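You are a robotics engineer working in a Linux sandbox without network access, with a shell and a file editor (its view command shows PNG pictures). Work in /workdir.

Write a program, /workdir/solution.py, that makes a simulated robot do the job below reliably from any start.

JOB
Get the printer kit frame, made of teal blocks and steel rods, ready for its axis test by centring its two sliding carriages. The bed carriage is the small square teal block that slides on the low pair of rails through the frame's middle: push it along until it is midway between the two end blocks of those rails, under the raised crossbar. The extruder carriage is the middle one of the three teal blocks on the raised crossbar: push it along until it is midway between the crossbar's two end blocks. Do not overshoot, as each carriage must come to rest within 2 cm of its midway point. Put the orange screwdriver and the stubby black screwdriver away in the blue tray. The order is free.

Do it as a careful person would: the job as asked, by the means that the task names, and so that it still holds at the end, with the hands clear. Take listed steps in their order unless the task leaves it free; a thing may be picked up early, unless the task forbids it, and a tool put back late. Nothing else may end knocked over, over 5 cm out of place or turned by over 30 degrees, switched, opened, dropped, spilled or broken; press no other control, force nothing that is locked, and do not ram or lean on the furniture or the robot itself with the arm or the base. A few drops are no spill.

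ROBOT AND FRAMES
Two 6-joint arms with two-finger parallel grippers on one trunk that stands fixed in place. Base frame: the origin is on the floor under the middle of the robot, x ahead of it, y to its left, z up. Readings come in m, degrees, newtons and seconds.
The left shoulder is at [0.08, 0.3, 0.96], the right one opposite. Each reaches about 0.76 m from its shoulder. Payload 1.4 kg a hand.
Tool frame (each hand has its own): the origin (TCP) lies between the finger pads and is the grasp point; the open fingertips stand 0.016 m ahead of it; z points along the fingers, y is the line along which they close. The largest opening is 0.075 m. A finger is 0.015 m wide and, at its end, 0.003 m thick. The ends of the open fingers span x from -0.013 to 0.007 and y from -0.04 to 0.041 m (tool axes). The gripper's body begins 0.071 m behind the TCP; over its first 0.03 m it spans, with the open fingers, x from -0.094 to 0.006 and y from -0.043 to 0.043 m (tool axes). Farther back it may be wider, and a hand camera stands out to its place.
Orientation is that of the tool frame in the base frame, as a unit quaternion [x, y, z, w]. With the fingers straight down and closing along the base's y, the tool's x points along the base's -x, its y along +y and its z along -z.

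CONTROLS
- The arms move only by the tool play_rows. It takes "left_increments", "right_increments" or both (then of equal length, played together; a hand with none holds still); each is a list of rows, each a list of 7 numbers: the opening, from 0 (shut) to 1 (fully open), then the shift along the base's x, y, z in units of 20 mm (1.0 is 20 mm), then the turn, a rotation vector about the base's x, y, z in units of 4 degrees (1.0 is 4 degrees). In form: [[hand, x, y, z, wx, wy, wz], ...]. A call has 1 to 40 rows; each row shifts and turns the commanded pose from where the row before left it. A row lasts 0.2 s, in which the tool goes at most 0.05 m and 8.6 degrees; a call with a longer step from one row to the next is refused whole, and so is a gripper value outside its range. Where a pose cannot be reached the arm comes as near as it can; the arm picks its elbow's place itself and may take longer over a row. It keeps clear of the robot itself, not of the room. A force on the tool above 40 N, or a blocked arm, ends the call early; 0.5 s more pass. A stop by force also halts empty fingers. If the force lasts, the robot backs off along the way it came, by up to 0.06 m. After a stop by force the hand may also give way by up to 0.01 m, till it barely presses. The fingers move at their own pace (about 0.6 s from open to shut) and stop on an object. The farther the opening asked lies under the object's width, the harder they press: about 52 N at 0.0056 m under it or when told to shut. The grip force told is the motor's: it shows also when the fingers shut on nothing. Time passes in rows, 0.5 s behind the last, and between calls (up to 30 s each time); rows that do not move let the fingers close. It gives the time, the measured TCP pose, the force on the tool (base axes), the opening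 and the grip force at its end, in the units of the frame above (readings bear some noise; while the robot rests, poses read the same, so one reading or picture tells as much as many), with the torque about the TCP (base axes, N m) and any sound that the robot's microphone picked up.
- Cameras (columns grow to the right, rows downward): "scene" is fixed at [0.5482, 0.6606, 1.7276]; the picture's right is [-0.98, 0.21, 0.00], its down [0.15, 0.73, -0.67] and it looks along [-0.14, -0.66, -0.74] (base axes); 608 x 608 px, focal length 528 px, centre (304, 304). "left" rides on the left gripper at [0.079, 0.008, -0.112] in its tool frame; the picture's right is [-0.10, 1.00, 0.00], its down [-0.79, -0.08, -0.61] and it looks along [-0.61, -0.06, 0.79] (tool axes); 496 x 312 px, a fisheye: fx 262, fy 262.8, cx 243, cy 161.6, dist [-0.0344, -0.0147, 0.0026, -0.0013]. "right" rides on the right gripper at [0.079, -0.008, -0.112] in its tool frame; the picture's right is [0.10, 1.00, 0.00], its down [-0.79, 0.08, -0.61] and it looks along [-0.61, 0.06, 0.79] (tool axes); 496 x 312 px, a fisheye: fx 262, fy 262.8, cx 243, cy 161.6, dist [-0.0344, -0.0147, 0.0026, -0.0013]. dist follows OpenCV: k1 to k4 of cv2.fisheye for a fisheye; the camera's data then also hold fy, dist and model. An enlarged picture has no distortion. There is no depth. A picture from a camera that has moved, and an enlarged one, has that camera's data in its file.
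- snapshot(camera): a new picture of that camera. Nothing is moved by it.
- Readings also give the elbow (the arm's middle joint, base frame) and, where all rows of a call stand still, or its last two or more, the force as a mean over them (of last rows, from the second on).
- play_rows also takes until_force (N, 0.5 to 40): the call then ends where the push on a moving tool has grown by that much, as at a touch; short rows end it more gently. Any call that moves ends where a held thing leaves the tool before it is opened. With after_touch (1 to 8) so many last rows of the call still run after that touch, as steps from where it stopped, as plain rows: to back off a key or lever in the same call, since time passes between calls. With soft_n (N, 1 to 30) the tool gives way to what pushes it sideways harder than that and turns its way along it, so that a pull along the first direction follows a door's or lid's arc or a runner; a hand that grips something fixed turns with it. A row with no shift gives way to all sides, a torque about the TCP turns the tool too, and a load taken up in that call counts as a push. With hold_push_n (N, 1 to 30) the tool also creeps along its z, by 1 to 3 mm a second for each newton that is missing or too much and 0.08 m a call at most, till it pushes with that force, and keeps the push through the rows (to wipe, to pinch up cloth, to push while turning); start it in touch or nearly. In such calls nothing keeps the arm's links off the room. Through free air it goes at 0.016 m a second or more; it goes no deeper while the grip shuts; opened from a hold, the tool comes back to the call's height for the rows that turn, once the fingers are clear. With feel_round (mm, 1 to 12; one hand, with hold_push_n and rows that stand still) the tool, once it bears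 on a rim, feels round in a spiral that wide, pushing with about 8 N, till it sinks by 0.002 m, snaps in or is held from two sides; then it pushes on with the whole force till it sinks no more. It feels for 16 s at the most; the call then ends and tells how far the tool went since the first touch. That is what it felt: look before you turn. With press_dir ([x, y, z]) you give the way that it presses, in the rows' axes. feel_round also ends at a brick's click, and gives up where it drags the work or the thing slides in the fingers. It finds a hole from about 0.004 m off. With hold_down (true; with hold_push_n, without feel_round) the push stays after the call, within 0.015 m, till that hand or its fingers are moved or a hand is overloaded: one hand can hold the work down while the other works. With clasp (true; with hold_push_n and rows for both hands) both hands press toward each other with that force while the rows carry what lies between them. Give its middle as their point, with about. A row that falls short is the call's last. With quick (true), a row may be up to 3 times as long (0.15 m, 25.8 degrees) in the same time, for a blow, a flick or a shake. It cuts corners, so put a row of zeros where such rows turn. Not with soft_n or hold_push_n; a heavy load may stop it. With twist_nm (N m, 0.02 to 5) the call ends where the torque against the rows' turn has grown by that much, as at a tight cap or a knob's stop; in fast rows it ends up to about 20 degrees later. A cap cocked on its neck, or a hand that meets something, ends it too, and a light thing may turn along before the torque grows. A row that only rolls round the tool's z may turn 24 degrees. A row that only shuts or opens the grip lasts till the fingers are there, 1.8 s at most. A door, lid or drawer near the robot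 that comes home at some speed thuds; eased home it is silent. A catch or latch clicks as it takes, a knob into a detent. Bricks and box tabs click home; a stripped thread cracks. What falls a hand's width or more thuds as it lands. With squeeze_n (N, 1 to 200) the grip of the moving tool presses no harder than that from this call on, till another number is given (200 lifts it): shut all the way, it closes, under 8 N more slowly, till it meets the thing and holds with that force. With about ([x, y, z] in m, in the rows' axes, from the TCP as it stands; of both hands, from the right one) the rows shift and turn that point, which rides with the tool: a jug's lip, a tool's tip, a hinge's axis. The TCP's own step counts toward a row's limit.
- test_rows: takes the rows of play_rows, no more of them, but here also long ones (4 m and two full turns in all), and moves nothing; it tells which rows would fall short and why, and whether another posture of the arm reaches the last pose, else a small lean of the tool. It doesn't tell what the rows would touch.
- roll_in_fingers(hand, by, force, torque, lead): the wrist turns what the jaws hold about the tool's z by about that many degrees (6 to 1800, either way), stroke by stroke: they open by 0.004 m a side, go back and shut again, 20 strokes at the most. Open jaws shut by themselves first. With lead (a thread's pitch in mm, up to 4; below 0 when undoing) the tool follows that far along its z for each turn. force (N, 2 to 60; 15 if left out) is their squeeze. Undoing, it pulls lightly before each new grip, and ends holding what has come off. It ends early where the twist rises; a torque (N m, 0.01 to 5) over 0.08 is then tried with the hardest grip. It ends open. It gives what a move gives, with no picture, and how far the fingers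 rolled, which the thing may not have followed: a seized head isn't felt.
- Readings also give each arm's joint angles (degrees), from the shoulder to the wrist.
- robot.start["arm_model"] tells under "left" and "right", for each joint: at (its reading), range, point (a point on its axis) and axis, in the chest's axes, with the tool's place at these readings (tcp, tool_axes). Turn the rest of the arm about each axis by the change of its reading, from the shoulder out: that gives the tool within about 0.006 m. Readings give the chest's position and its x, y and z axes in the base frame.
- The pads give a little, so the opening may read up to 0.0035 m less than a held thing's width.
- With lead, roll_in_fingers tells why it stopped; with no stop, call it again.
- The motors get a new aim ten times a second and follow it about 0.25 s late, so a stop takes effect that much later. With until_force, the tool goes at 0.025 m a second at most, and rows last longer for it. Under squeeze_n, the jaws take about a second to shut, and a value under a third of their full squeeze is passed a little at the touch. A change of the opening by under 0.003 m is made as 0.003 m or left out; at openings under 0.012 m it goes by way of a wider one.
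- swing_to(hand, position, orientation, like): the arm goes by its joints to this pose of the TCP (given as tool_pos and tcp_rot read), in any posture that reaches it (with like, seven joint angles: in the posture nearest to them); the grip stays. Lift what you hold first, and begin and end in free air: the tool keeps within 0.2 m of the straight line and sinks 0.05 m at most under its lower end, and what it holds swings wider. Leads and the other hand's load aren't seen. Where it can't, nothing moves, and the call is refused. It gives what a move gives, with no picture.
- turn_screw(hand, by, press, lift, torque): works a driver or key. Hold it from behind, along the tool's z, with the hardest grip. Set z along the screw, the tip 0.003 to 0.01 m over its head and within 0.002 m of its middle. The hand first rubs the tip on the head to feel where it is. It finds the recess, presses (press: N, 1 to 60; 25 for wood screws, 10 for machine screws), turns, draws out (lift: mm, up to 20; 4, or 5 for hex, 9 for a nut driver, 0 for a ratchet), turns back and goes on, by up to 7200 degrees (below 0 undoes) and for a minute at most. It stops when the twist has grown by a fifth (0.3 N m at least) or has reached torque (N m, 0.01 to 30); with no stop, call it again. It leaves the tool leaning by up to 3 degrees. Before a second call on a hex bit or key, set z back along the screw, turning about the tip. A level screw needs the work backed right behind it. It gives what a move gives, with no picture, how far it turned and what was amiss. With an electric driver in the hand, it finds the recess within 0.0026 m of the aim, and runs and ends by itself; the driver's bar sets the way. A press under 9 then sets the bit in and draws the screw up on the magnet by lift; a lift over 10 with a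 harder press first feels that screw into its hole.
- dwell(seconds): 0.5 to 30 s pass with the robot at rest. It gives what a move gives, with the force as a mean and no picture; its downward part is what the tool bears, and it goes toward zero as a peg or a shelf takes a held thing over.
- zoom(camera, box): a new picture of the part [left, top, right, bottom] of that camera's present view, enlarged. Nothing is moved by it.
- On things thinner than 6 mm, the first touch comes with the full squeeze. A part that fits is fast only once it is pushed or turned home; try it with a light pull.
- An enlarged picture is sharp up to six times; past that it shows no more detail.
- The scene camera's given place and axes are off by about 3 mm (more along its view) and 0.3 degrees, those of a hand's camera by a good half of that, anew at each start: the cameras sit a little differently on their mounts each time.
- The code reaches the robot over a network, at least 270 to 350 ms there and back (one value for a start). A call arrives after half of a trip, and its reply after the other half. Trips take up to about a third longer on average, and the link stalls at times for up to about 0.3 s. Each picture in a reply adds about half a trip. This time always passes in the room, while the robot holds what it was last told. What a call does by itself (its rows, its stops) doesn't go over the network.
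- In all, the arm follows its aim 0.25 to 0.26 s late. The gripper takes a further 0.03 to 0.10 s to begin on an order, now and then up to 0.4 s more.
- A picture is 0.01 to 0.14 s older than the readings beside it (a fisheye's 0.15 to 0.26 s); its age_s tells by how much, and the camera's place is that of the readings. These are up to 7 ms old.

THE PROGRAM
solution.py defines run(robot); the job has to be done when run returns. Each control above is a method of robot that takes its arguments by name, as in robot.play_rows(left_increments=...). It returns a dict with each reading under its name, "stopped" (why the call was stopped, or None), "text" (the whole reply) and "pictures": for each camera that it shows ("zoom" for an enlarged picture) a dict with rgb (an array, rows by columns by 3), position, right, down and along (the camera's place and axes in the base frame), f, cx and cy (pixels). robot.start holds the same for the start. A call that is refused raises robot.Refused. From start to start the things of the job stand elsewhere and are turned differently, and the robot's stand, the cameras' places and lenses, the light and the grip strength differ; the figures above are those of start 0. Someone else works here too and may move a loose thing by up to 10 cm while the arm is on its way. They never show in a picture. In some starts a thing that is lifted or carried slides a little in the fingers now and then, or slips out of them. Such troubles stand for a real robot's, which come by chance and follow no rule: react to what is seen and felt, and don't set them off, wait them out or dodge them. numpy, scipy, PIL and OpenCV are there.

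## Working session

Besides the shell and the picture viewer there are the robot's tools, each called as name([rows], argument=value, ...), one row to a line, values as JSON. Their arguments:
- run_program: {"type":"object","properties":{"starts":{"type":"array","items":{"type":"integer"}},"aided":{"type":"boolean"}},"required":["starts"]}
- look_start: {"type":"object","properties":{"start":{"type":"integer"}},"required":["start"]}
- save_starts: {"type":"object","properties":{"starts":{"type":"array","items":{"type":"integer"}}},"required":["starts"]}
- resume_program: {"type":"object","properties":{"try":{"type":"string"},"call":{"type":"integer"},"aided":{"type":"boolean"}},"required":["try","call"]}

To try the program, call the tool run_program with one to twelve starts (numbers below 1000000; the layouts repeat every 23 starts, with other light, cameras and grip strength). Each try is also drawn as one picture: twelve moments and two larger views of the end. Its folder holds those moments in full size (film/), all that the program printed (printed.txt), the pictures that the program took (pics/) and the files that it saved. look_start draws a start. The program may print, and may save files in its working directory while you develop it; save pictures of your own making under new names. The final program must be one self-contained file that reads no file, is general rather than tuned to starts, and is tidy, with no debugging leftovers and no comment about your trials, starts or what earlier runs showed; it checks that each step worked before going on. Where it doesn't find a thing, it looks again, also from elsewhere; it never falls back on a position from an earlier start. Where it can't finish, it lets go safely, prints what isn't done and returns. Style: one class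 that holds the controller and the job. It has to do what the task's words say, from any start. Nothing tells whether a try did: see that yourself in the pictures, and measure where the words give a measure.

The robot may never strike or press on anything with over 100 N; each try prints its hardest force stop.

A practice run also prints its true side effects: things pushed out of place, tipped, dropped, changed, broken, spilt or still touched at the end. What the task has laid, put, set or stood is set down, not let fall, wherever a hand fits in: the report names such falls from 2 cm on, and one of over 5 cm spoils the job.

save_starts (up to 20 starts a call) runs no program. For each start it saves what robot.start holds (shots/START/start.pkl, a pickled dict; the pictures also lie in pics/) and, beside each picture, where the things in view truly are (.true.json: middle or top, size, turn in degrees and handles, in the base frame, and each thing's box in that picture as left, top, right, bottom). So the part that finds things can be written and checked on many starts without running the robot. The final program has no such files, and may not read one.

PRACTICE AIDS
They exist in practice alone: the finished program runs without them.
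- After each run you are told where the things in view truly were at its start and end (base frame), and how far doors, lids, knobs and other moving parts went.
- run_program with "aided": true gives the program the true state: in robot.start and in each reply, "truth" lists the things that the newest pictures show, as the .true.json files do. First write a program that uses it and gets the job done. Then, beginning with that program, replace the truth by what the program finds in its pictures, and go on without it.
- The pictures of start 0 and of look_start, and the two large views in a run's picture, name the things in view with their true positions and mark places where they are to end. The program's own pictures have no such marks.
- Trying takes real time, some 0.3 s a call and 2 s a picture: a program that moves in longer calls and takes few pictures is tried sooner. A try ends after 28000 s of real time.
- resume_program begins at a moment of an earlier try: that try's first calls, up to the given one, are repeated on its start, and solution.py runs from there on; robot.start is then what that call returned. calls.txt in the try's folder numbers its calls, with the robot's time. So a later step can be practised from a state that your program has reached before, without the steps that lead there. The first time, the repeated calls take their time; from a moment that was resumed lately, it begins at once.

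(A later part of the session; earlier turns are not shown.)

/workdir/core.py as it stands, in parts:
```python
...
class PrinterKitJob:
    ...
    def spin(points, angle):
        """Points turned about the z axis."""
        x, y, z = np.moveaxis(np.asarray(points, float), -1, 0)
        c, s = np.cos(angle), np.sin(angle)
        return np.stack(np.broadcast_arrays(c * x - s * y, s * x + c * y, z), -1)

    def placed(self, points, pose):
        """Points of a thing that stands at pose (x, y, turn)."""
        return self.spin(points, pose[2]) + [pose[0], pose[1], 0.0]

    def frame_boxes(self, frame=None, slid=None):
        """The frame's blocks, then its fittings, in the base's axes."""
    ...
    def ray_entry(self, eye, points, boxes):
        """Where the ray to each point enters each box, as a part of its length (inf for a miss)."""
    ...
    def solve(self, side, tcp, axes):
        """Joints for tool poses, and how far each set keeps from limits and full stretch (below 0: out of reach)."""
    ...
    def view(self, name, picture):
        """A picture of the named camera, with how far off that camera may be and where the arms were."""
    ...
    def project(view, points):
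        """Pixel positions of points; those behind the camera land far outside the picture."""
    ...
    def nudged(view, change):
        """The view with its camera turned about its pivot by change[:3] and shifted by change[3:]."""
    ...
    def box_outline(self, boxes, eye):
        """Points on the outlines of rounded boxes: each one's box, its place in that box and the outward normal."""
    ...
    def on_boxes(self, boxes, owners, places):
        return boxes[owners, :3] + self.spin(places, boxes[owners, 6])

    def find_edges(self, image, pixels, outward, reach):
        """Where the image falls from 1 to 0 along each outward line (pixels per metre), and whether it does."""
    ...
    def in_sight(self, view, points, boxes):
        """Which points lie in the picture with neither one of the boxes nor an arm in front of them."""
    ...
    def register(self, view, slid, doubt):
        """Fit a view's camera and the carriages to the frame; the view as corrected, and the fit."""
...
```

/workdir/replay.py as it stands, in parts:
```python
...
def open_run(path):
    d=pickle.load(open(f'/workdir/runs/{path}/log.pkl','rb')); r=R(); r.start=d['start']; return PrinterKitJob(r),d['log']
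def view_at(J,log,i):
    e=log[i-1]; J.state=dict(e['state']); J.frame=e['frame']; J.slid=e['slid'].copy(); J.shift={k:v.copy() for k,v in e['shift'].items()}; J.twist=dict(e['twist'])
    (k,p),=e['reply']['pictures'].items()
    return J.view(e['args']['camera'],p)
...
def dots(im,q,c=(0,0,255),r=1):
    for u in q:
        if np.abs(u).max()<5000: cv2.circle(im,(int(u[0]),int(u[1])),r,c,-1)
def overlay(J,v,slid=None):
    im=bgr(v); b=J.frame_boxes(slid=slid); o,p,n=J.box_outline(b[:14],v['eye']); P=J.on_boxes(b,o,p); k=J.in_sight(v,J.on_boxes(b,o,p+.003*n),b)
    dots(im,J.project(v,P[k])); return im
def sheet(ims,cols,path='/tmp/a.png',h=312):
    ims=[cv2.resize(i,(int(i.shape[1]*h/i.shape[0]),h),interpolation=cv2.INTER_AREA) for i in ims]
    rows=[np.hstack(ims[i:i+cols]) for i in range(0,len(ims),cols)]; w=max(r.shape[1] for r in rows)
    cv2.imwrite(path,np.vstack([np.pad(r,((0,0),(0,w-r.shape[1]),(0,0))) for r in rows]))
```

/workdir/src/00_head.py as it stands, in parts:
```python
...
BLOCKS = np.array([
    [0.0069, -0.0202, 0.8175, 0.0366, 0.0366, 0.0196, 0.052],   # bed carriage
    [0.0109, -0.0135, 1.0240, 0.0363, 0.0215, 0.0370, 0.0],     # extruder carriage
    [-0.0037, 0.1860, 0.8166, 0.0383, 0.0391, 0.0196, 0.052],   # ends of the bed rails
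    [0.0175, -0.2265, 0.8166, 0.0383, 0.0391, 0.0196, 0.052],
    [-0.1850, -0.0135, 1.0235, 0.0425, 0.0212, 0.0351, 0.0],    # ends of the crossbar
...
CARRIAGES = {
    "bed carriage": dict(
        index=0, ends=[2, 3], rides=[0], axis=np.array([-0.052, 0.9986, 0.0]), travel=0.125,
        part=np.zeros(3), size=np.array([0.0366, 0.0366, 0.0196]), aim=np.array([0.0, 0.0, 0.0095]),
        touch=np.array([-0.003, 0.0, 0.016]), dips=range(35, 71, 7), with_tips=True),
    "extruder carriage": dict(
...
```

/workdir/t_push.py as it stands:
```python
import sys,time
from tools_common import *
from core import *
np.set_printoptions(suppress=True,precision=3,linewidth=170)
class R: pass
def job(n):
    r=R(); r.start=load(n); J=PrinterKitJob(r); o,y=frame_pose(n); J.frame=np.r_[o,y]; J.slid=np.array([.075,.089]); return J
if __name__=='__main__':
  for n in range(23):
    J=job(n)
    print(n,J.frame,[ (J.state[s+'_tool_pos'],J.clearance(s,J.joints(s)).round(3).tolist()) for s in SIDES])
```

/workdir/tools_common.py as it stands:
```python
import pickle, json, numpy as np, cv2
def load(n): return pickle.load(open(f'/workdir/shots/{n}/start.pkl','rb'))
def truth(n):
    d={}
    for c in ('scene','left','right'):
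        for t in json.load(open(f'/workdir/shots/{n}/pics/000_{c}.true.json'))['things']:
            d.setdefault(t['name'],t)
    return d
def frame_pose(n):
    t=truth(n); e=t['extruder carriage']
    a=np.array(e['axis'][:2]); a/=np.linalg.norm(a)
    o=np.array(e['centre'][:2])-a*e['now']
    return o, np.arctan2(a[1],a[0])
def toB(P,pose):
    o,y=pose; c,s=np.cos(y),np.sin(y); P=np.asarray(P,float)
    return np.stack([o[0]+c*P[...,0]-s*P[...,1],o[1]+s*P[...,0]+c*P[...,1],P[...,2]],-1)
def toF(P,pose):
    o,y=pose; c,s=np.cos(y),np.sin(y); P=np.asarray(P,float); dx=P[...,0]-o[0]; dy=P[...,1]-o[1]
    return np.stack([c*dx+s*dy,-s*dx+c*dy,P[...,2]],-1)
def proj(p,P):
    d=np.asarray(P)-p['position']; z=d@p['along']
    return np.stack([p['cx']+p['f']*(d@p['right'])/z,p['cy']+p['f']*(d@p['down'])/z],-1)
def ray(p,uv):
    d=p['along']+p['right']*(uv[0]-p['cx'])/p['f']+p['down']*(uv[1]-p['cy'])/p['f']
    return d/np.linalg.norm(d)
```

run_program(starts=[12,21,16,11])

```text
start 12: the program ran to its end; ended at 60 s after 31 calls; force stops 0; side effects: none; picture: runs/007_start12/film.png
truly, at the start (base frame, m): black stubby screwdriver middle [0.544, -0.218, 0.753], turned -45.0 degrees; finished parts tray middle [0.303, 0.054, 0.754], turned 142.0 degrees; orange screwdriver middle [0.438, -0.113, 0.748], turned -45.0 degrees; bed carriage middle [0.667, 0.047, 0.824], slid to -0.075 (shut -0.125, open 0.12); extruder carriage middle [0.775, 0.076, 1.031], slid to 0.1 (shut -0.085, open 0.115); teal hex driver middle [0.356, 0.295, 0.747], turned -122.0 degrees; orange pulley bag middle [0.377, 0.333, 0.751], turned -44.0 degrees; spare nut bag middle [0.335, 0.261, 0.749], turned -45.0 degrees; long screw bag middle [0.48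, 0.337, 0.75], turned -45.0 degrees; steel nut bag middle [0.466, 0.18, 0.752], turned -45.0 degrees; inner tension screw middle [0.527, 0.161, 0.821], turned to 0.0 degrees (shut 0.0, open 1080.0); inner tension plunger middle [0.532, 0.156, 0.821], slid to 0.0 (shut 0.0, open 0.002); print spatula middle [0.34, 0.463, 0.776], turned -155.0 degrees; long black screw middle [0.553, 0.363, 0.743], turned -46.0 degrees; filament offcut middle [0.569, 0.279, 0.741], turned -45.0 degrees; motor screw bag middle [0.54, 0.423, 0.75], turned -45.0 degrees
truly, at the end (base frame, m): black stubby screwdriver middle [0.544, -0.218, 0.753], turned -45.0 degrees; finished parts tray middle [0.303, 0.054, 0.754], turned 142.0 degrees; orange screwdriver middle [0.438, -0.113, 0.748], turned -45.0 degrees; bed carriage middle [0.738, -0.017, 0.824], slid to 0.0199 (shut -0.125, open 0.12); extruder carriage middle [0.775, 0.076, 1.03], slid to 0.1 (shut -0.085, open 0.115); guide book cover middle [0.346, 0.555, 0.767], turned to -0.0 degrees (shut 0.0, open 175.0); white tool tray middle [0.359, 0.579, 0.767], turned -52.0 degrees; teal screwdriver middle [0.406, 0.534, 0.781], turned -168.0 degrees; orange pulley bag middle [0.377, 0.333, 0.751], turned -44.0 degrees; spare nut bag middle [0.335, 0.261, 0.749], turned -45.0 degrees
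truly, parts that move: bed carriage slides from -125 (shut) to 120 (open) mm: -75 at the start, -75 to 19.9 on the way, 19.9 at the end; extruder carriage slides from -85 (shut) to 115 (open) mm: 100 at the start, 100 to 100 on the way, 100 at the end; inner tension screw turns from 0 (shut) to 1080 (open) degrees: 0 at the start, 0 to 0 on the way, 0 at the end; inner tension plunger slides from 0 (shut) to 2 (open) mm: 0 at the start, 0 to 0 on the way, 0 at the end; guide book cover turns from 0 (shut) to 175 (open) degrees: -0 at the start, -0 to -0 on the way, -0 at the end; tape lock slides from 0 (shut) to 7 (open) mm: 0 at the start, 0 to 0 on the way, 0 at the end; pliers handle turns from 0 (shut) to 24 (open) degrees: -0 at the start, -0 to -0 on the way, -0 at the end; outer tension plunger slides from 0 (shut) to 2 (open) mm: 0 at the start, 0 to 0 on the way, 0 at the end
 1222, in run
    self.centre(name)
    ~~~~~~~~~~~^^^^^^
  File "solution.py", line 1024, in centre
    self.push(carriage)
    ~~~~~~~~~^^^^^^^^^^
  File "solution.py", line 979, in push
    plan, index = self.plan_push(carriage), carriage["index"]
                  ~~~~~~~~~~~~~~^^^^^^^^^^
  File "solution.py", line 1280, in plan_push
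    p = super().plan_push(c); note("PUSH", c["index"], p["side"], np.round(p.get("dbg", 0), 3)); return p
  File "solution.py", line 974, in plan_push
    raise Unfinished("neither hand can get behind it")
<run_path>.Unfinished: neither hand can get behind it

start 21: the program ran to its end; ended at 193 s after 97 calls; force stops 0; side effects: none; picture: runs/007_start21/film.png
truly, at the start (base frame, m): black stubby screwdriver middle [0.33, -0.539, 0.753], turned -90.0 degrees; finished parts tray middle [0.342, 0.017, 0.754], turned 91.0 degrees; orange screwdriver middle [0.33, -0.389, 0.748], turned -90.0 degrees; bed carriage middle [0.605, -0.439, 0.824], slid to -0.075 (shut -0.125, open 0.12); extruder carriage middle [0.702, -0.494, 1.031], slid to 0.1 (shut -0.085, open 0.115); gantry motor lead middle [0.436, -0.479, 0.867]; tape measure middle [0.361, -0.854, 0.754], turned -162.0 degrees; tape hook middle [0.355, -0.876, 0.754], slid to -0.0 (shut 0.0, open 0.5); maroon nut driver middle [0.5, -0.772, 0.758], turned -46.0 degrees; gantry cable bundle middle [0.489, -0.507, 0.75], turned -94.0 degrees; plate cleaner spray trigger middle [0.75, 0.36, 0.92], turned to -0.0 degrees (shut 0.0, open 20.0); feed key middle [0.382, -0.921, 0.771], slid to -0.0 (shut 0.0, open 0.002); sponge middle [0.615, 0.565, 0.756]; large hex key middle [0.527, -0.638, 0.743], turned -70.0 degrees; heat key middle [0.405, -0.921, 0.771], slid to -0.0 (shut 0.0, open 0.002); printed wheel middle [0.408, -0.951, 0.875], turned -90.0 degrees
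truly, at the end (base frame, m): black stubby screwdriver middle [0.33, -0.539, 0.753], turned -90.0 degrees; finished parts tray middle [0.342, 0.017, 0.754], turned 91.0 degrees; orange screwdriver middle [0.33, -0.389, 0.748], turned -90.0 degrees; bed carriage middle [0.609, -0.515, 0.824], slid to 0.0012 (shut -0.125, open 0.12); extruder carriage middle [0.605, -0.494, 1.029], slid to 0.0029 (shut -0.085, open 0.115); gantry motor lead middle [0.436, -0.478, 0.866]; tape lock middle [0.365, -0.821, 0.754], slid to 0.0 (shut 0.0, open 0.007)
truly, parts that move: bed carriage slides from -125 (shut) to 120 (open) mm: -75 at the start, -75 to 1.2 on the way, 1.2 at the end; extruder carriage slides from -85 (shut) to 115 (open) mm: 100 at the start, 1.2 to 100 on the way, 2.9 at the end; tape hook slides from 0 (shut) to 500 (open) mm: -0 at the start, -0 to -0 on the way, -0 at the end; plate cleaner spray trigger turns from 0 (shut) to 20 (open) degrees: -0 at the start, -0 to -0 on the way, -0 at the end; feed key slides from 0 (shut) to 2 (open) mm: -0 at the start, -0 to -0 on the way, -0 at the end; heat key slides from 0 (shut) to 2 (open) mm: -0 at the start, -0 to -0 on the way, -0 at the end; print key slides from 0 (shut) to 2 (open) mm: -0 at the start, -0 to -0 on the way, -0 at the end; inner tension plunger slides from 0 (shut) to 2 (open) mm: 0 at the start, 0 to 0 on the way, 0 at the end
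   STOP 49 stopped in row 4 (right hand): the arm was blocked; the commanded pose is now the measured one
Traceback (most recent call last):
  File "solution.py", line 1286, in run
    J.run()
    ~~~~~^^
  File "solution.py", line 1222, in run
    self.centre(name)
    ~~~~~~~~~~~^^^^^^
  File "solution.py", line 1023, in centre
    raise Unfinished(f"it rests {way * 100:.1f} cm from its midway point")
<run_path>.Unfinished: it rests 1.1 cm from its midway point

start 16: the program ran to its end; ended at 354 s after 152 calls; force stops 0; side effects: none; picture: runs/007_start16/film.png
truly, at the start (base frame, m): black stubby screwdriver middle [0.28, -0.539, 0.753], turned -90.0 degrees; finished parts tray middle [0.337, -0.062, 0.754], turned -29.0 degrees; orange screwdriver middle [0.28, -0.389, 0.748], turned -90.0 degrees; bed carriage middle [0.555, -0.439, 0.824], slid to -0.075 (shut -0.125, open 0.12); extruder carriage middle [0.652, -0.494, 1.031], slid to 0.1 (shut -0.085, open 0.115); gantry motor lead middle [0.386, -0.479, 0.867]; tape lock middle [0.315, -0.821, 0.754], slid to 0.0 (shut 0.0, open 0.007); tape measure middle [0.311, -0.854, 0.754], turned -162.0 degrees; gantry cable bundle middle [0.439, -0.507, 0.75], turned -94.0 degrees; tape hook middle [0.305, -0.876, 0.754], slid to -0.0 (shut 0.0, open 0.5); maroon nut driver middle [0.45, -0.772, 0.758], turned -46.0 degrees; plate cleaner spray trigger middle [0.7, 0.36, 0.92], turned to -0.0 degrees (shut 0.0, open 20.0); large hex key middle [0.477, -0.638, 0.743], turned -70.0 degrees; sponge middle [0.565, 0.565, 0.756]; feed key middle [0.332, -0.921, 0.771], slid to -0.0 (shut 0.0, open 0.002); guide book cover middle [0.687, 0.148, 0.767], turned to -0.0 degrees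 (shut 0.0, open 175.0)
truly, at the end (base frame, m): black stubby screwdriver middle [0.28, -0.539, 0.753], turned -90.0 degrees; finished parts tray middle [0.337, -0.062, 0.754], turned -29.0 degrees; orange screwdriver middle [0.349, -0.056, 0.752], turned 12.0 degrees; bed carriage middle [0.559, -0.523, 0.824], slid to 0.0099 (shut -0.125, open 0.12); extruder carriage middle [0.553, -0.494, 1.029], slid to 0.0011 (shut -0.085, open 0.115); short black screw middle [0.395, -0.189, 0.744], turned 78.0 degrees; spare nut bag middle [0.471, -0.052, 0.749], turned -90.0 degrees; teal hex driver middle [0.51, -0.043, 0.747], turned -167.0 degrees; steel nut bag middle [0.507, -0.203, 0.752], turned -90.0 degrees; gantry motor lead middle [0.386, -0.478, 0.867]; inner tension plunger middle [0.537, -0.266, 0.821], slid to 0.0 (shut 0.0, open 0.002); orange pulley bag middle [0.552, -0.032, 0.751], turned -89.0 degrees; outer tension plunger middle [0.555, -0.265, 0.821], slid to 0.0 (shut 0.0, open 0.002); pliers handle middle [0.483, -0.353, 0.745], turned to -0.0 degrees (shut 0.0, open 24.0); blue pliers middle [0.521, -0.35, 0.745], turned -90.0 degrees; tape lock middle [0.315, -0.821, 0.754], slid to 0.0 (shut 0.0, open 0.007)
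truly, parts that move: bed carriage slides from -125 (shut) to 120 (open) mm: -75 at the start, -75 to 9.9 on the way, 9.9 at the end; extruder carriage slides from -85 (shut) to 115 (open) mm: 100 at the start, 0.8 to 100 on the way, 1.1 at the end; tape lock slides from 0 (shut) to 7 (open) mm: 0 at the start, 0 to 0 on the way, 0 at the end; tape hook slides from 0 (shut) to 500 (open) mm: -0 at the start, -0 to -0 on the way, -0 at the end; plate cleaner spray trigger turns from 0 (shut) to 20 (open) degrees: -0 at the start, -0 to -0 on the way, -0 at the end; feed key slides from 0 (shut) to 2 (open) mm: -0 at the start, -0 to -0 on the way, -0 at the end; guide book cover turns from 0 (shut) to 175 (open) degrees: -0 at the start, -0 to -0 on the way, -0 at the end; heat key slides from 0 (shut) to 2 (open) mm: -0 at the start, -0 to -0 on the way, -0 at the end
Traceback (most recent call last):
  File "solution.py", line 1286, in run
    J.run()
    ~~~~~^^
  File "solution.py", line 1225, in run
    self.put_away(name)
    ~~~~~~~~~~~~~^^^^^^
  File "solution.py", line 1202, in put_away
    self.search(thing)
    ~~~~~~~~~~~^^^^^^^
  File "solution.py", line 923, in search
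    raise Unfinished(f"the {name} was not found")
<run_path>.Unfinished: the stubby black screwdriver was not found

start 11: the program ran to its end; ended at 194 s after 111 calls; force stops 0; side effects: none; picture: runs/007_start11/film.png
truly, at the start (base frame, m): black stubby screwdriver middle [0.544, -0.148, 0.753], turned -45.0 degrees; finished parts tray middle [0.239, 0.249, 0.754], turned 116.0 degrees; orange screwdriver middle [0.438, -0.042, 0.748], turned -45.0 degrees; bed carriage middle [0.667, 0.118, 0.824], slid to -0.075 (shut -0.125, open 0.12); extruder carriage middle [0.775, 0.147, 1.031], slid to 0.1 (shut -0.085, open 0.115); teal hex driver middle [0.356, 0.366, 0.747], turned -122.0 degrees; spare nut bag middle [0.335, 0.332, 0.749], turned -45.0 degrees; steel nut bag middle [0.466, 0.25, 0.752], turned -45.0 degrees; inner tension screw middle [0.527, 0.232, 0.821], turned to 0.0 degrees (shut 0.0, open 1080.0); outer tension screw middle [0.539, 0.245, 0.821], turned to 0.0 degrees (shut 0.0, open 1080.0); inner tension plunger middle [0.532, 0.227, 0.821], slid to 0.0 (shut 0.0, open 0.002); outer tension plunger middle [0.544, 0.24, 0.821], slid to 0.0 (shut 0.0, open 0.002); orange pulley bag middle [0.377, 0.403, 0.751], turned -44.0 degrees; short black screw middle [0.377, 0.181, 0.744], turned 123.0 degrees; long screw bag middle [0.48, 0.407, 0.75], turned -45.0 degrees; filament offcut middle [0.569, 0.35, 0.741], turned -45.0 degrees
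truly, at the end (base frame, m): black stubby screwdriver middle [0.544, -0.148, 0.753], turned -45.0 degrees; finished parts tray middle [0.239, 0.249, 0.754], turned 116.0 degrees; orange screwdriver middle [0.438, -0.042, 0.748], turned -45.0 degrees; bed carriage middle [0.726, 0.065, 0.824], slid to 0.0038 (shut -0.125, open 0.12); extruder carriage middle [0.7, 0.071, 1.028], slid to -0.0065 (shut -0.085, open 0.115); plate cleaner spray trigger middle [0.205, 0.785, 0.92], turned to -0.0 degrees (shut 0.0, open 20.0); plate cleaner spray middle [0.223, 0.81, 0.852], turned 55.0 degrees; guide book cover middle [0.346, 0.625, 0.767], turned to -0.0 degrees (shut 0.0, open 175.0); sponge middle [-0.035, 0.834, 0.756]; long screw tray middle [0.117, 0.838, 0.75], turned -41.0 degrees; assembly guide book middle [0.346, 0.625, 0.755], turned -52.0 degrees; print spatula middle [0.34, 0.534, 0.776], turned -155.0 degrees; white tool tray middle [0.359, 0.649, 0.767], turned -52.0 degrees; felt glue dauber middle [0.074, 0.909, 0.774], turned -45.0 degrees; spare nut bag middle [0.335, 0.332, 0.749], turned -45.0 degrees; short screw tray middle [0.165, 0.898, 0.75], turned -48.0 degrees
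truly, parts that move: bed carriage slides from -125 (shut) to 120 (open) mm: -75 at the start, -75 to 3.8 on the way, 3.8 at the end; extruder carriage slides from -85 (shut) to 115 (open) mm: 100 at the start, -9.4 to 100 on the way, -6.5 at the end; inner tension screw turns from 0 (shut) to 1080 (open) degrees: 0 at the start, 0 to 0 on the way, 0 at the end; outer tension screw turns from 0 (shut) to 1080 (open) degrees: 0 at the start, 0 to 0 on the way, 0 at the end; inner tension plunger slides from 0 (shut) to 2 (open) mm: 0 at the start, 0 to 0 on the way, 0 at the end; outer tension plunger slides from 0 (shut) to 2 (open) mm: 0 at the start, 0 to 0 on the way, 0 at the end; guide book cover turns from 0 (shut) to 175 (open) degrees: -0 at the start, -0 to -0 on the way, -0 at the end; pliers handle turns from 0 (shut) to 24 (open) degrees: -0 at the start, -0 to -0 on the way, -0 at the end
Traceback (most recent call last):
  File "solution.py", line 1286, in run
    J.run()
    ~~~~~^^
  File "solution.py", line 1222, in run
    self.centre(name)
    ~~~~~~~~~~~^^^^^^
  File "solution.py", line 1023, in centre
    raise Unfinished(f"it rests {way * 100:.1f} cm from its midway point")
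<run_path>.Unfinished: it rests 2.0 cm from its midway point
```

```bash
cd /workdir && short(){ sed -E 's/ e\[[^]]*\]\[[^]]*\]//; s/, /,/g' $1 | cut -c1-150; }; short runs/007_start12/trace.txt | sed -n 3,32p; echo; short runs/007_start11/trace.txt | sed -n '/PUSH 1/,$p' | head -32
```

```text
  3 gauge s 0 True [74,89] -> [76,89] 91/114 sd[3,3,3] slid[76,90]+-[1.5,1.9]
  3 PUSH 0 left [0.014 0.031 0.303 0.969]
  4 grip l 0.0 0 39.0
  5 travel l [586,92,910] t 21
  6 sight l 139/184 sd[1,1,1] slid[76,89]+-[1.6,3.9] sh[-7,7,-16] tw[0.1,-0.9,4.3]
  7   glide l [22,-11,-22] off [0,0,0] z 871 F [-3,2,1] 
  8 sight l 107/159 sd[1,1,1] slid[76,89]+-[1.7,3.7] sh[-7,8,-16] tw[0.3,-1.2,4.7]
  9   glide l [12,-4,-32] off [-1,-1,0] z 839 F [-8,3,0] 
 10 sight l 92/150 sd[1,1,1] slid[76,89]+-[1.9,4.0] sh[-7,7,-16] tw[0.4,-1.1,4.7]
 11   glide l [31,-25,0] off [-3,7,-5] z 834 F [-8,4,1] 
 12 sight l 78/147 sd[2,2,1] slid[54,89]+-[2.5,4.0] sh[-9,10,-16] tw[0.5,-1.0,4.8]
 13   glide l [27,-30,5] off [0,4,-4] z 835 F [-6,5,0] 
 14 sight l 98/147 sd[1,1,1] slid[21,89]+-[2.2,4.0] sh[-12,14,-16] tw[0.3,-0.6,4.9]
 15   glide l [15,-18,4] off [3,0,-1] z 838 F [-13,7,1] 
 16 sight l 87/147 sd[2,2,2] slid[-1,89]+-[2.5,4.0] sh[-16,17,-16] tw[0.5,-0.3,5.1]
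 17   glide l [3,-4,1] off [-1,2,1] z 840 F [3,0,0] 
 18 sight l 89/148 sd[2,2,2] slid[-1,89]+-[2.4,4.0] sh[-17,19,-18] tw[0.6,-0.1,5.3]
 19   glide l [2,-4,1] off [-2,3,-1] z 838 F [-1,2,1] 
 20 sight l 84/147 sd[2,2,2] slid[2,89]+-[2.7,4.0] sh[-19,21,-18] tw[0.8,0.3,5.2]
 21   glide l [4,-5,2] off [-4,4,-1] z 838 F [-4,4,1] 
 22 sight l 86/148 sd[2,2,2] slid[4,89]+-[2.8,4.0] sh[-20,23,-19] tw[1.0,0.6,5.3]
 23   glide l [5,-6,2] off [-4,-1,5] z 844 F [-3,2,1] 
 24 sight l 89/146 sd[2,2,2] slid[0,89]+-[3.0,4.0] sh[-21,24,-19] tw[1.2,0.9,5.4]
 25   glide l [6,0,-4] off [-5,-1,8] z 847 F [-1,1,0] 
 26   glide l [-11,10,0] off [-2,-2,-10] z 837 F [2,0,1] 
 27   glide l [2,2,10] off [2,-3,14] z 861 F [-6,3,2] 
 28   glide l [-26,8,51] off [-2,3,-21] z 892 F [8,-1,-2] 
 29   glide l [2,-3,21] off [0,0,2] z 914 F [-8,5,-3] 
 30 travel l [40,583,940] t 60
 31 gauge s 0 True [3,89] -> [-18,89] 79/113 sd[3,3,3] slid[-18,90]+-[1.8,1.9]

 23 PUSH 1 left [0.028 0.058 0.307 0.956]
 24 grip l 0.0 0 40.8
 25 travel l [706,252,1027] t 60
 26 sight l 125/163 sd[1,1,1] slid[-4,89]+-[4.0,4.0] sh[-4,3,-9] tw[0.8,-0.4,2.5]
 27   glide l [39,-15,2] off [-1,-1,3] z 1026 F [-9,-1,1] 
 28   glide l [1,1,-3] off [2,0,2] z 1025 F [-3,0,0] 
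 29   glide l [-2,0,-2] off [1,0,-3] z 1020 F [4,0,1] 
 30 sight l 116/143 sd[1,1,1] slid[-4,89]+-[4.0,4.0] sh[-3,3,-10] tw[0.8,-0.4,2.6]
 31   glide l [29,-16,4] off [-1,-1,2] z 1025 F [-12,0,2] 
 32   glide l [1,1,-2] off [-1,-1,1] z 1024 F [-5,0,1] 
 33 sight l 87/125 sd[1,1,2] slid[-4,89]+-[4.0,4.0] sh[-3,3,-11] tw[0.9,-0.2,2.6]
 34   glide l [-28,-29,0] off [9,15,-5] z 1018 F [12,2,-1] 
 35 sight l 97/145 sd[1,1,1] slid[-4,78]+-[3.7,4.0] sh[-4,6,-12] tw[1.2,-0.4,2.6]
 36   glide l [-24,-33,6] off [4,12,-6] z 1017 F [9,3,-3] 
 37 sight l 120/170 sd[1,1,1] slid[-4,51]+-[3.9,4.0] sh[-4,7,-12] tw[1.0,-0.6,2.8]
 38   glide l [-24,-32,6] off [2,8,-7] z 1016 F [7,6,0] 
 39 sight l 129/165 sd[1,1,1] slid[-3,18]+-[3.8,4.0] sh[-5,8,-11] tw[0.8,-0.7,2.7]
 40   glide l [-9,-16,6] off [3,9,-6] z 1017 F [-2,8,-2] 
 41 sight l 135/168 sd[1,1,1] slid[1,9]+-[2.3,4.0] sh[-5,8,-10] tw[0.6,-1.0,2.6]
 42   glide l [-3,-9,4] off [2,7,-4] z 1019 F [-1,10,0] 
 43 sight l 136/169 sd[1,1,1] slid[0,6]+-[2.2,4.0] sh[-5,8,-10] tw[0.6,-1.2,2.6]
 44   glide l [-2,-7,4] off [1,4,-4] z 1019 F [-6,12,-2] 
 45 sight l 121/172 sd[1,1,1] slid[-1,3]+-[2.3,4.0] sh[-5,6,-10] tw[0.6,-1.6,2.5]
 46   glide l [-1,-3,4] off [-2,-5,-3] z 1020 F [-9,10,-2] 
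 47 sight l 139/173 sd[1,1,1] slid[-1,-5]+-[2.2,4.0] sh[-5,5,-11] tw[0.6,-1.8,2.5]
 48   glide l [11,11,0] off [-5,-14,5] z 1024 F [-9,8,-2] 
 49   glide l [5,14,-5] off [-4,-13,5] z 1025 F [-3,3,-1] 
 50   glide l [-57,46,-5] off [-7,-23,8] z 1028 F [4,0,-1] 
 51   glide l [7,23,-8] off [-1,-1,3] z 1022 F [3,0,-1] 
 52 travel l [58,569,943] t 100
 53 gauge s 1 True [-4,-5] -> [-4,-21] 208/289 sd[2,2,2] slid[-3,-21]+-[1.2,1.4]
 53 PUSH 1 left [0.024 0.041 0.489 0.974]
```

```bash
cd /workdir && cat > short.sh <<'E'
#!/bin/bash
sed -E 's/ e\[[^]]*\]\[[^]]*\]//; s/, /,/g; s/ slid\[[^]]*\]\+-\[[^]]*\] sh/ sh/' runs/$1/trace.txt | cut -c1-150
E
chmod +x short.sh; ./short.sh 007_start21 | sed -n '/PUSH 1/,$p' | grep -v sight| head -22; echo;  ./short.sh 007_start16 | sed -n '/PUSH 1/,$p' | grep -v -E 'sight|travel' | sed -n '4,12p;/tray/,$p' | head -75
```

```text
 26 PUSH 1 right [0.038 0.038 0.297 0.595]
 27 grip r 0.0 0 39.7
 28 travel r [701,-385,1017] t 66
 30   glide r [30,-15,6] off [-2,0,3] z 1022 F [-9,0,2] 
 31   glide r [2,0,-3] off [1,0,1] z 1021 F [-8,0,2] 
 33   glide r [27,-22,5] off [0,2,0] z 1024 F [-13,2,1] 
 35   glide r [-40,-3,3] off [10,8,-11] z 1014 F [10,1,-2] 
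 37   glide r [-40,-12,11] off [9,11,-11] z 1014 F [10,1,-2] 
 39   glide r [-30,-12,11] off [7,11,-10] z 1014 F [8,4,-4] 
 41   glide r [-10,-12,11] off [7,11,-11] z 1014 F [4,5,-6] 
 43   glide r [-7,-12,12] off [6,11,-12] z 1013 F [4,8,-7] 
 45   glide r [-6,-12,12] off [6,10,-11] z 1014 F [3,11,-8] 
 47   glide r [-6,-11,12] off [6,9,-12] z 1013 F [-4,12,-3] 
 49   glide r [-6,-10,13] off [12,14,-20] z 1005 F [0,1,0] stopped in row 4 (right hand): the arm was blocked; the commanded pose is now the measured 
 50   glide r [15,0,0] off [-6,-3,8] z 1013 F [-11,-1,2] 
 51   glide r [6,3,-8] off [-3,-3,6] z 1010 F [-6,0,1] 
 52   glide r [-53,43,-15] off [5,-2,-15] z 980 F [6,0,-4] 
 53   glide r [-5,2,15] off [0,0,1] z 996 F [6,0,-2] 
 54 travel r [53,-538,951] t 106
 55 gauge s 1 True [2,6] -> [2,10] 238/293 sd[2,2,2] slid[0,10]+-[1.7,1.1]
 55 PUSH 1 right [0.035 0.045 0.331 0.793]
 56 grip r 0.0 0 39.9

 37   glide r [21,-27,-5] off [1,0,0] z 1021 F [-10,0,-1] 
 39   glide r [-40,0,0] off [10,1,-1] z 1021 F [10,0,1] 
 41   glide r [-40,0,1] off [3,1,-2] z 1020 F [11,-1,-1] 
 43   glide r [-27,1,0] off [0,-1,-1] z 1021 F [9,0,0] 
 45   glide r [-4,2,1] off [-1,-1,-1] z 1021 F [7,-1,0] 
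 47   glide r [15,0,0] off [-11,-2,1] z 1022 F [-10,0,0] 
 48   glide r [11,2,-1] off [-3,-1,-1] z 1019 F [-6,0,1] 
 49   glide r [-40,56,11] off [7,0,-7] z 1024 F [2,0,-1] 
 50   glide r [-7,0,7] off [0,-1,0] z 1031 F [5,0,-2] 
 93 tray s [350,-180] [337,-56,150] 0.87 [-0.0,0.1,0.0] [0,0,1]
 95 tool s orange [350,-180] 0.14 [411,-326,250] 0.0
 96 tool s orange [590,-180] 0.14 [714,-319,202] 0.1
 97 tool s orange [270,-400] 0.14 None 0.0
 98 tool s orange [330,-600] 0.14 [426,-478,108] 0.06
100 tool r orange [270,-600] 0.14 [379,-539,250] 0.0
103 tool r orange [270,-340] 0.14 [275,-358,269] 0.92
103 GRASP orange screwdriver right [ 0.24  0.07 -0.97] -1.0 [12,5]
104 grip r 0.48 36 0.0
106 tool r orange [275,-358] 0.025 [276,-351,269] 0.8
107   glide r [-2,2,1] off [2,-1,0] z 819 F [4,0,-1] 
108   glide r [-2,1,0] off [-1,0,0] z 819 F [3,0,-1] 
109 tool r orange [276,-351] 0.025 [276,-350,269] 0.79
110   glide r [1,1,-34] off [1,-1,3] z 788 F [0,-1,2] 
111   glide r [-1,1,-3] off [0,1,0] z 784 F [0,0,2] 
112 tool r orange [276,-350] 0.025 [279,-352,271] 0.84
113   glide r [1,-1,-27] off [-1,0,0] z 757 F [-2,0,4] 
114 grip r 0.0 15 54.6
115   glide r [1,-1,64] off [-5,1,-4] z 815 F [1,0,-4] 
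117 tray r [337,-56] [339,-58,151] 0.92 [0.7,-0.2,-0.0] [0,0,9]
118   glide r [4,7,-11] off [0,0,0] z 824 F [-6,-5,0] 
119   glide r [0,0,-30] off [1,3,2] z 797 F [-2,-2,2] 
120   glide r [-1,-3,-2] off [1,1,0] z 794 F [-3,-1,2] 
121   glide r [-1,-1,-30] off [0,1,5] z 769 F [0,0,7] 
122   glide r [0,-1,-5] off [1,1,5] z 769 F [-2,-1,9] 
123 grip r 0.32 25 0.1
124   glide r [0,0,60] off [-7,-6,-18] z 812 F [0,-1,-2] 
125 tool r orange [314,-62] 0.025 [318,-60,13] 0.86
127 tray s [350,-60] [336,-57,151] 0.89 [-0.0,0.1,-0.0] [0,0,1]
129 tool s dark [350,-200] 0.14 [403,-105,227] 0.26
130 tool s dark [590,-180] 0.14 [702,-286,274] 0.49
131 tool s dark [270,-420] 0.14 [350,-499,314] 0.23
132 tool s dark [330,-600] 0.14 [438,-723,302] 0.46
134 tool r dark [230,-500] 0.14 [261,-518,277] 0.61
136 tool r dark [230,-320] 0.14 [217,-388,81] 0.4
139 tool r dark [190,-600] 0.14 [266,-531,80] 0.43
142 tool r dark [350,-80] 0.14 [329,-135,142] 0.46
144 tool r dark [590,-300] 0.14 [690,-285,93] 0.67
146 tool r dark [550,20] 0.14 [497,-47,87] 0.42
148 tool r dark [410,-280] 0.14 [484,-318,301] 0.52
152 tool l dark [170,-120] 0.14 [223,-30,105] 0.36
152 Traceback (most recent call last):
  File "solution.py",line 1286,in run
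    J.run()
    ~~~~~^^
  File "solution.py",line 1225,in run
    self.put_away(name)
    ~~~~~~~~~~~~~^^^^^^
  File "solution.py",line 1202,in put_away
    self.search(thing)
    ~~~~~~~~~~~^^^^^^^
  File "solution.py",line 923,in search
    raise Unfinished(f"the {name} was not found")
<run_path>.Unfinished: the stubby black screwdriver was not found

152 END 353.8 {'blue tray': [336,-57,151],'orange screwdriver': [318,-60,13]} [-8,-10]
```

```bash
cd /workdir && cat > /tmp/v.py <<'E'
import sys; sys.path.insert(0,'/workdir')
from replay import *
ims=[]
for run,idx,slid in (('007_start11',(30,33,37),(.089,.089,None)),('007_start16',(38,42),(.089,None)),('007_start21',(36,),(None,))):
    J,log=open_run(run)
    for i,sl in zip(idx,slid):
        v=view_at(J,log,i); v2,fit=J.register(v,J.slid,.004); im=overlay(J,v2,fit['slid'])
        c=CARRIAGES['extruder carriage']; m=BLOCKS[1,:3]+c['part']+[J.slid[1] if sl is None else sl,0,0]
        for dv,col in ((.0275,(0,255,0)),(-.01,(255,255,0))):
            dots(im,J.project(v2,J.placed(m+np.array([[.0275,dv,0],[-.0275,dv,0],[0,dv,.0275],[0,dv,-.0275],[0,dv,0]]),J.frame)),col,2)
        t,ax=v['pivot'],v['tool']@J.twist[v['name']]
        dots(im,J.project(v,t+np.array([[.007,0,.016],[.007,0,0],[.007,0,-.012],[.007,0,-.03]])@ax.T),(255,0,255),2)
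        ims.append(im[:220,100:400])
sheet(ims,3,h=440)
E
python3 /tmp/v.py
```

```text
(no output)
```

View /tmp/a.png

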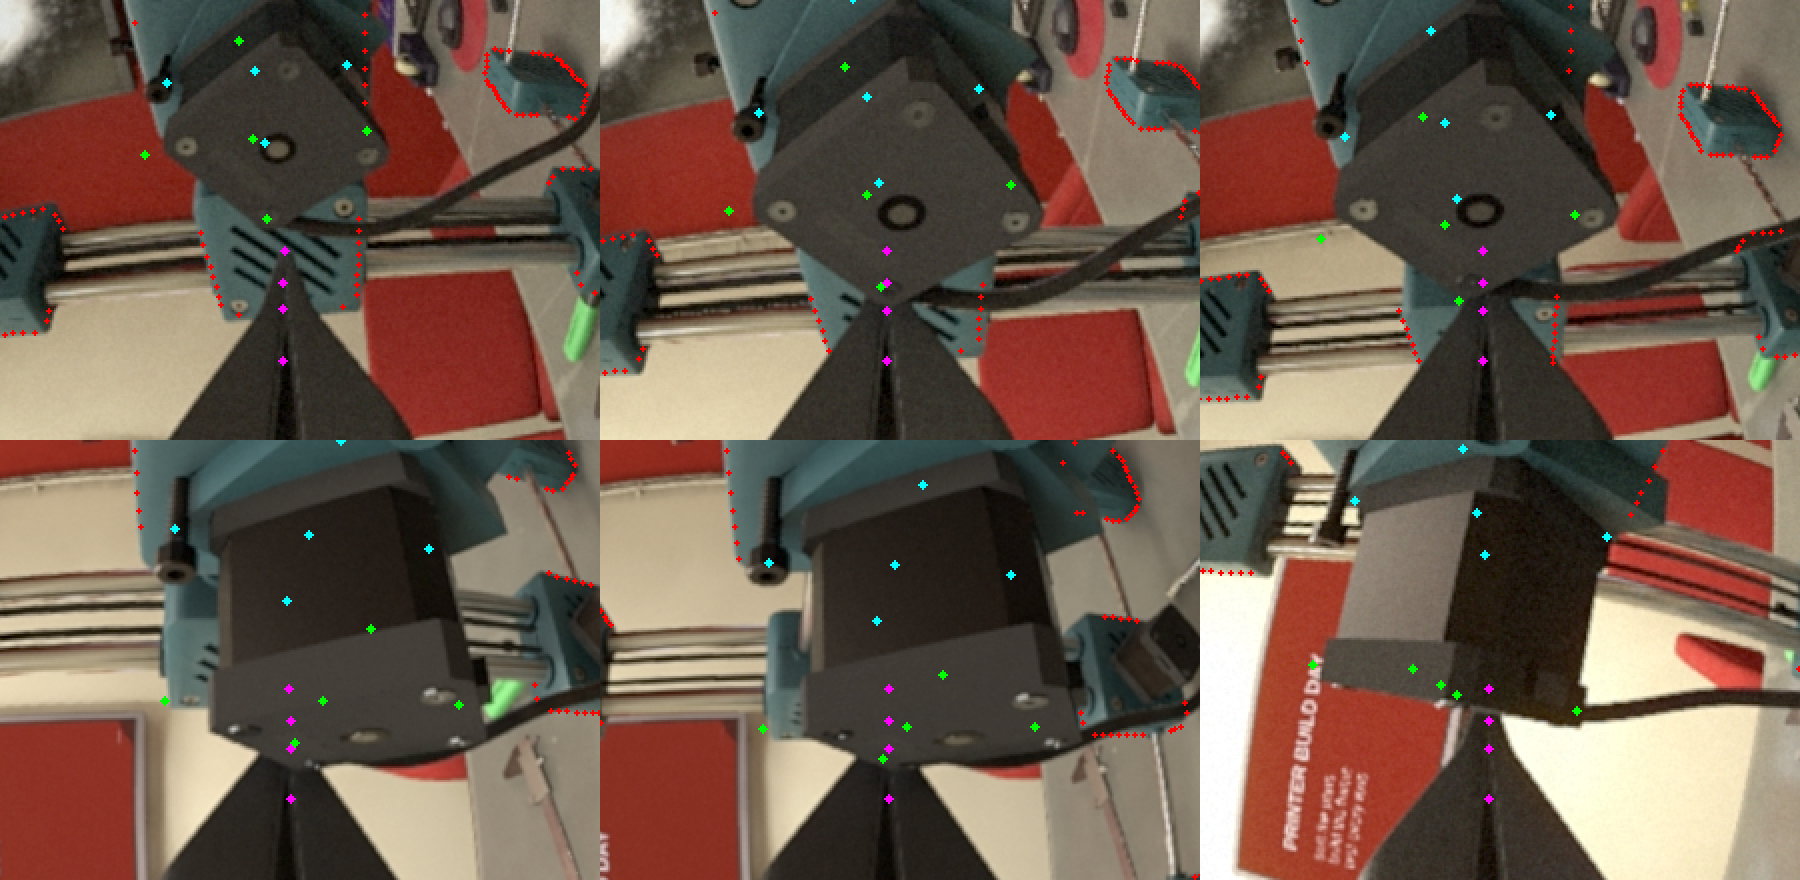

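```bash
cd /workdir && cat > refit.py <<'E'
from replay import *
import core, glob, re
from t_push import job
from scipy.sparse import lil_matrix
def collect():
    V=[]
    for n in range(40):
        J=job(n); v=J.view('scene',J.robot.start['pictures']['scene']); V.append(dict(v=v,frame=J.frame,slid=np.array([.075,.089]),free=[0,0],J=J))
    for path in sorted(glob.glob('runs/00[5-9]*/log.pkl')+glob.glob('runs/01*/log.pkl')):
        run=path.split('/')[1]; n=int(run.split('start')[1])%23; J,log=open_run(run); o,y=frame_pose(n); last=None
        for i,e in enumerate(log,1):
            if e['call'] not in('snapshot','zoom') or (e['call']=='zoom' and e['args']['camera']!='scene'): continue
            v=view_at(J,log,i)
            if last is not None and v['name']!='scene' and np.linalg.norm(v['eye']-last)<.025: continue
            last=v['eye']; J.frame=np.r_[o,y]
            free=[int(abs(J.slid[k]-s)>.012) for k,s in enumerate((.075,.089))]; slid=np.where(free,J.slid,[.075,.089])
            if v['name']=='scene': v['spread']=v['spread']*1
            v2,f=J.register(v,slid,.006)
            if f['good'] and f['met']>40: V.append(dict(v={k:v2[k] for k in v2 if k not in('blue','orange','dark')},frame=J.frame,slid=np.where(free,f['slid'],slid),free=free,J=J))
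    return V
V=collect(); print(len(V),sum(x['v']['name']!='scene' for x in V))
B=core.BLOCKS; B0=B.copy(); NB=14*7
for x in V: x['e']=np.zeros(8)
bias=np.zeros(2)
for it,reach in enumerate((.012,.008,.006,.005,.004,.004)):
    H=np.zeros((NB+2,NB+2)); g=np.zeros(NB+2); loc=[]; res=[]
    for x in V:
        J=x['J']; v=x['v']; hand=v['name']!='scene'
        def boxes(e): return J.frame_boxes(x['frame'],x['slid']+e[:2])
        m=J.nudged(v,x['e'][2:]); b=boxes(x['e']); o,p,nr=J.box_outline(b[:14],m['eye']); P=J.on_boxes(b,o,p+.003*nr)
        k=J.in_sight(m,P,b)&np.isinf(J.ray_entry(m['eye'],P,b[:14])).all(1); o,p,nr=o[k],p[k],nr[k]
        if len(o)<10: loc.append(None); continue
        def draw(e,db=np.zeros(7),push=0):
            bb=boxes(e); bb[:14,:3]+=J.spin(db[:3],x['frame'][2]); bb[:14,6]+=db[6]
            return J.project(J.nudged(v,e[2:]),J.on_boxes(bb,o,p+push*nr+np.sign(nr)*db[3:6]))
        q=draw(x['e']); out=(draw(x['e'],push=.001)-q)*1000; ed,f=J.find_edges(v['teal'],q,out,reach); ac=out/(out**2).sum(1,keepdims=True); mpp=np.linalg.norm(ac,axis=1)
        gap=((ed-q)*ac).sum(1)-bias[int(hand)]*mpp
        A=np.stack([((draw(x['e']+s)-q)*ac).sum(1)/1e-4 for s in np.eye(8)*1e-4],1)
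        G=np.zeros((len(o),NB+2)); G[:,NB+hand]=mpp
        for j,s in enumerate(np.eye(7)*1e-4): G[np.arange(len(o)),o*7+j]=((draw(x['e'],s)-q)*ac).sum(1)/1e-4
        sg=np.hypot(.0008,.6*mpp); w=f/(1+(gap/np.maximum(sg,reach/3))**2)**2/sg**2
        sp=np.r_[np.where(x['free'],.01,.0003),v['spread']*(2 if hand else 1)]
        N=A.T@(A*w[:,None])+np.diag(1/sp**2)*4; C=A.T@(G*w[:,None]); r=A.T@(w*gap)-4*x['e']/sp**2; Ni=np.linalg.inv(N)
        H+=G.T@(G*w[:,None])-C.T@Ni@C; g+=G.T@(w*gap)-C.T@Ni@r; loc.append((Ni,C,r)); res.append((hand,np.median(np.abs(gap[f])) if f.any() else 0,f.mean()))
    pr=np.r_[np.tile([.004]*6+[.02],14),1,1]; d=np.linalg.solve(H+np.diag(1/pr**2),g-np.r_[(B-B0).ravel(),bias]/pr**2)
    B+=d[:NB].reshape(14,7); bias+=d[NB:]
    for x,l in zip(V,loc):
        if l: x['e']+=l[0]@(l[2]-l[1]@d)
    res=np.array(res); print(it,[res[res[:,0]==h,1:].mean(0).round(4) for h in (0,1)],bias)
np.set_printoptions(precision=4); print(B); print(((B-B0)*1000).round(1)); np.save('B.npy',B)
E
time python3 refit.py
```

```text
184 108
0 [array([0.002, 0.936]), array([0.001, 0.832])] [-0.038 -0.342]
1 [array([0.001, 0.944]), array([0.001, 0.833])] [-0.023 -0.402]
2 [array([0.001, 0.935]), array([0.001, 0.819])] [-0.008 -0.385]
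3 [array([0.001, 0.93 ]), array([0.001, 0.809])] [-0.005 -0.357]
4 [array([0.001, 0.925]), array([0.001, 0.799])] [-0.    -0.316]
5 [array([0.001, 0.925]), array([0.001, 0.799])] [ 0.001 -0.3  ]
[[ 0.0066 -0.0188  0.8204  0.0375  0.0367  0.0192  0.0538]
 [ 0.0103 -0.0119  1.0279  0.0376  0.023   0.0369  0.002 ]
 [-0.004   0.1873  0.8188  0.0386  0.0399  0.0204  0.0519]
 [ 0.0174 -0.2249  0.8205  0.0361  0.043   0.0176  0.0503]
 [-0.1851 -0.0116  1.0249  0.0429  0.0224  0.0351  0.0083]
 [ 0.2063 -0.0122  1.0248  0.0435  0.0218  0.0357 -0.0022]
 [-0.2026 -0.0349  1.2099  0.0187  0.0382  0.039  -0.0193]
 [ 0.2364 -0.0342  1.2072  0.0181  0.0375  0.038  -0.0046]
 [-0.2013 -0.0323  0.8131  0.0182  0.0381  0.0398 -0.006 ]
 [ 0.238  -0.0356  0.8152  0.0183  0.038   0.039   0.0109]
 [-0.2073  0.1659  0.7772  0.0192  0.0385  0.0422  0.0152]
 [ 0.2371  0.1527  0.7757  0.0184  0.0381  0.0408  0.0373]
 [-0.1784 -0.251   0.775   0.0187  0.0381  0.04    0.0227]
 [ 0.2563 -0.2515  0.7769  0.018   0.0373  0.04    0.0345]]
[[ -0.3   1.4   2.9   0.9   0.1  -0.4   1.8]
 [ -0.6   1.6   3.9   1.3   1.5  -0.1   2. ]
 [ -0.3   1.3   2.2   0.3   0.8   0.8  -0.1]
 [ -0.1   1.6   3.9  -2.2   3.9  -2.   -1.7]
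 [ -0.1   1.9   1.4   0.4   1.2   0.    8.3]
 [ -0.5   1.3   1.3   1.    0.6   0.6  -2.2]
 [ -0.    0.6   1.9   1.2   0.5   0.1 -19.3]
 [  0.3  -0.7  -0.8   0.6  -0.2  -0.9  -4.6]
 [ -0.4   0.7   0.1   1.1  -1.2   2.1  -6. ]
 [ -0.   -2.6   2.2   1.2  -1.3   1.3  10.9]
 [ -0.6   1.    0.2   1.2   0.6   2.2  15.2]
 [ -0.4   0.1  -1.3   0.4   0.2   0.8   7.3]
 [  4.6   8.   -2.    0.7   0.2  -0.   22.7]
 [ -2.7   1.5  -0.1  -0.   -0.6   0.    4.5]]
real	0m39.903s
user	0m56.049s
sys	0m1.258s
```

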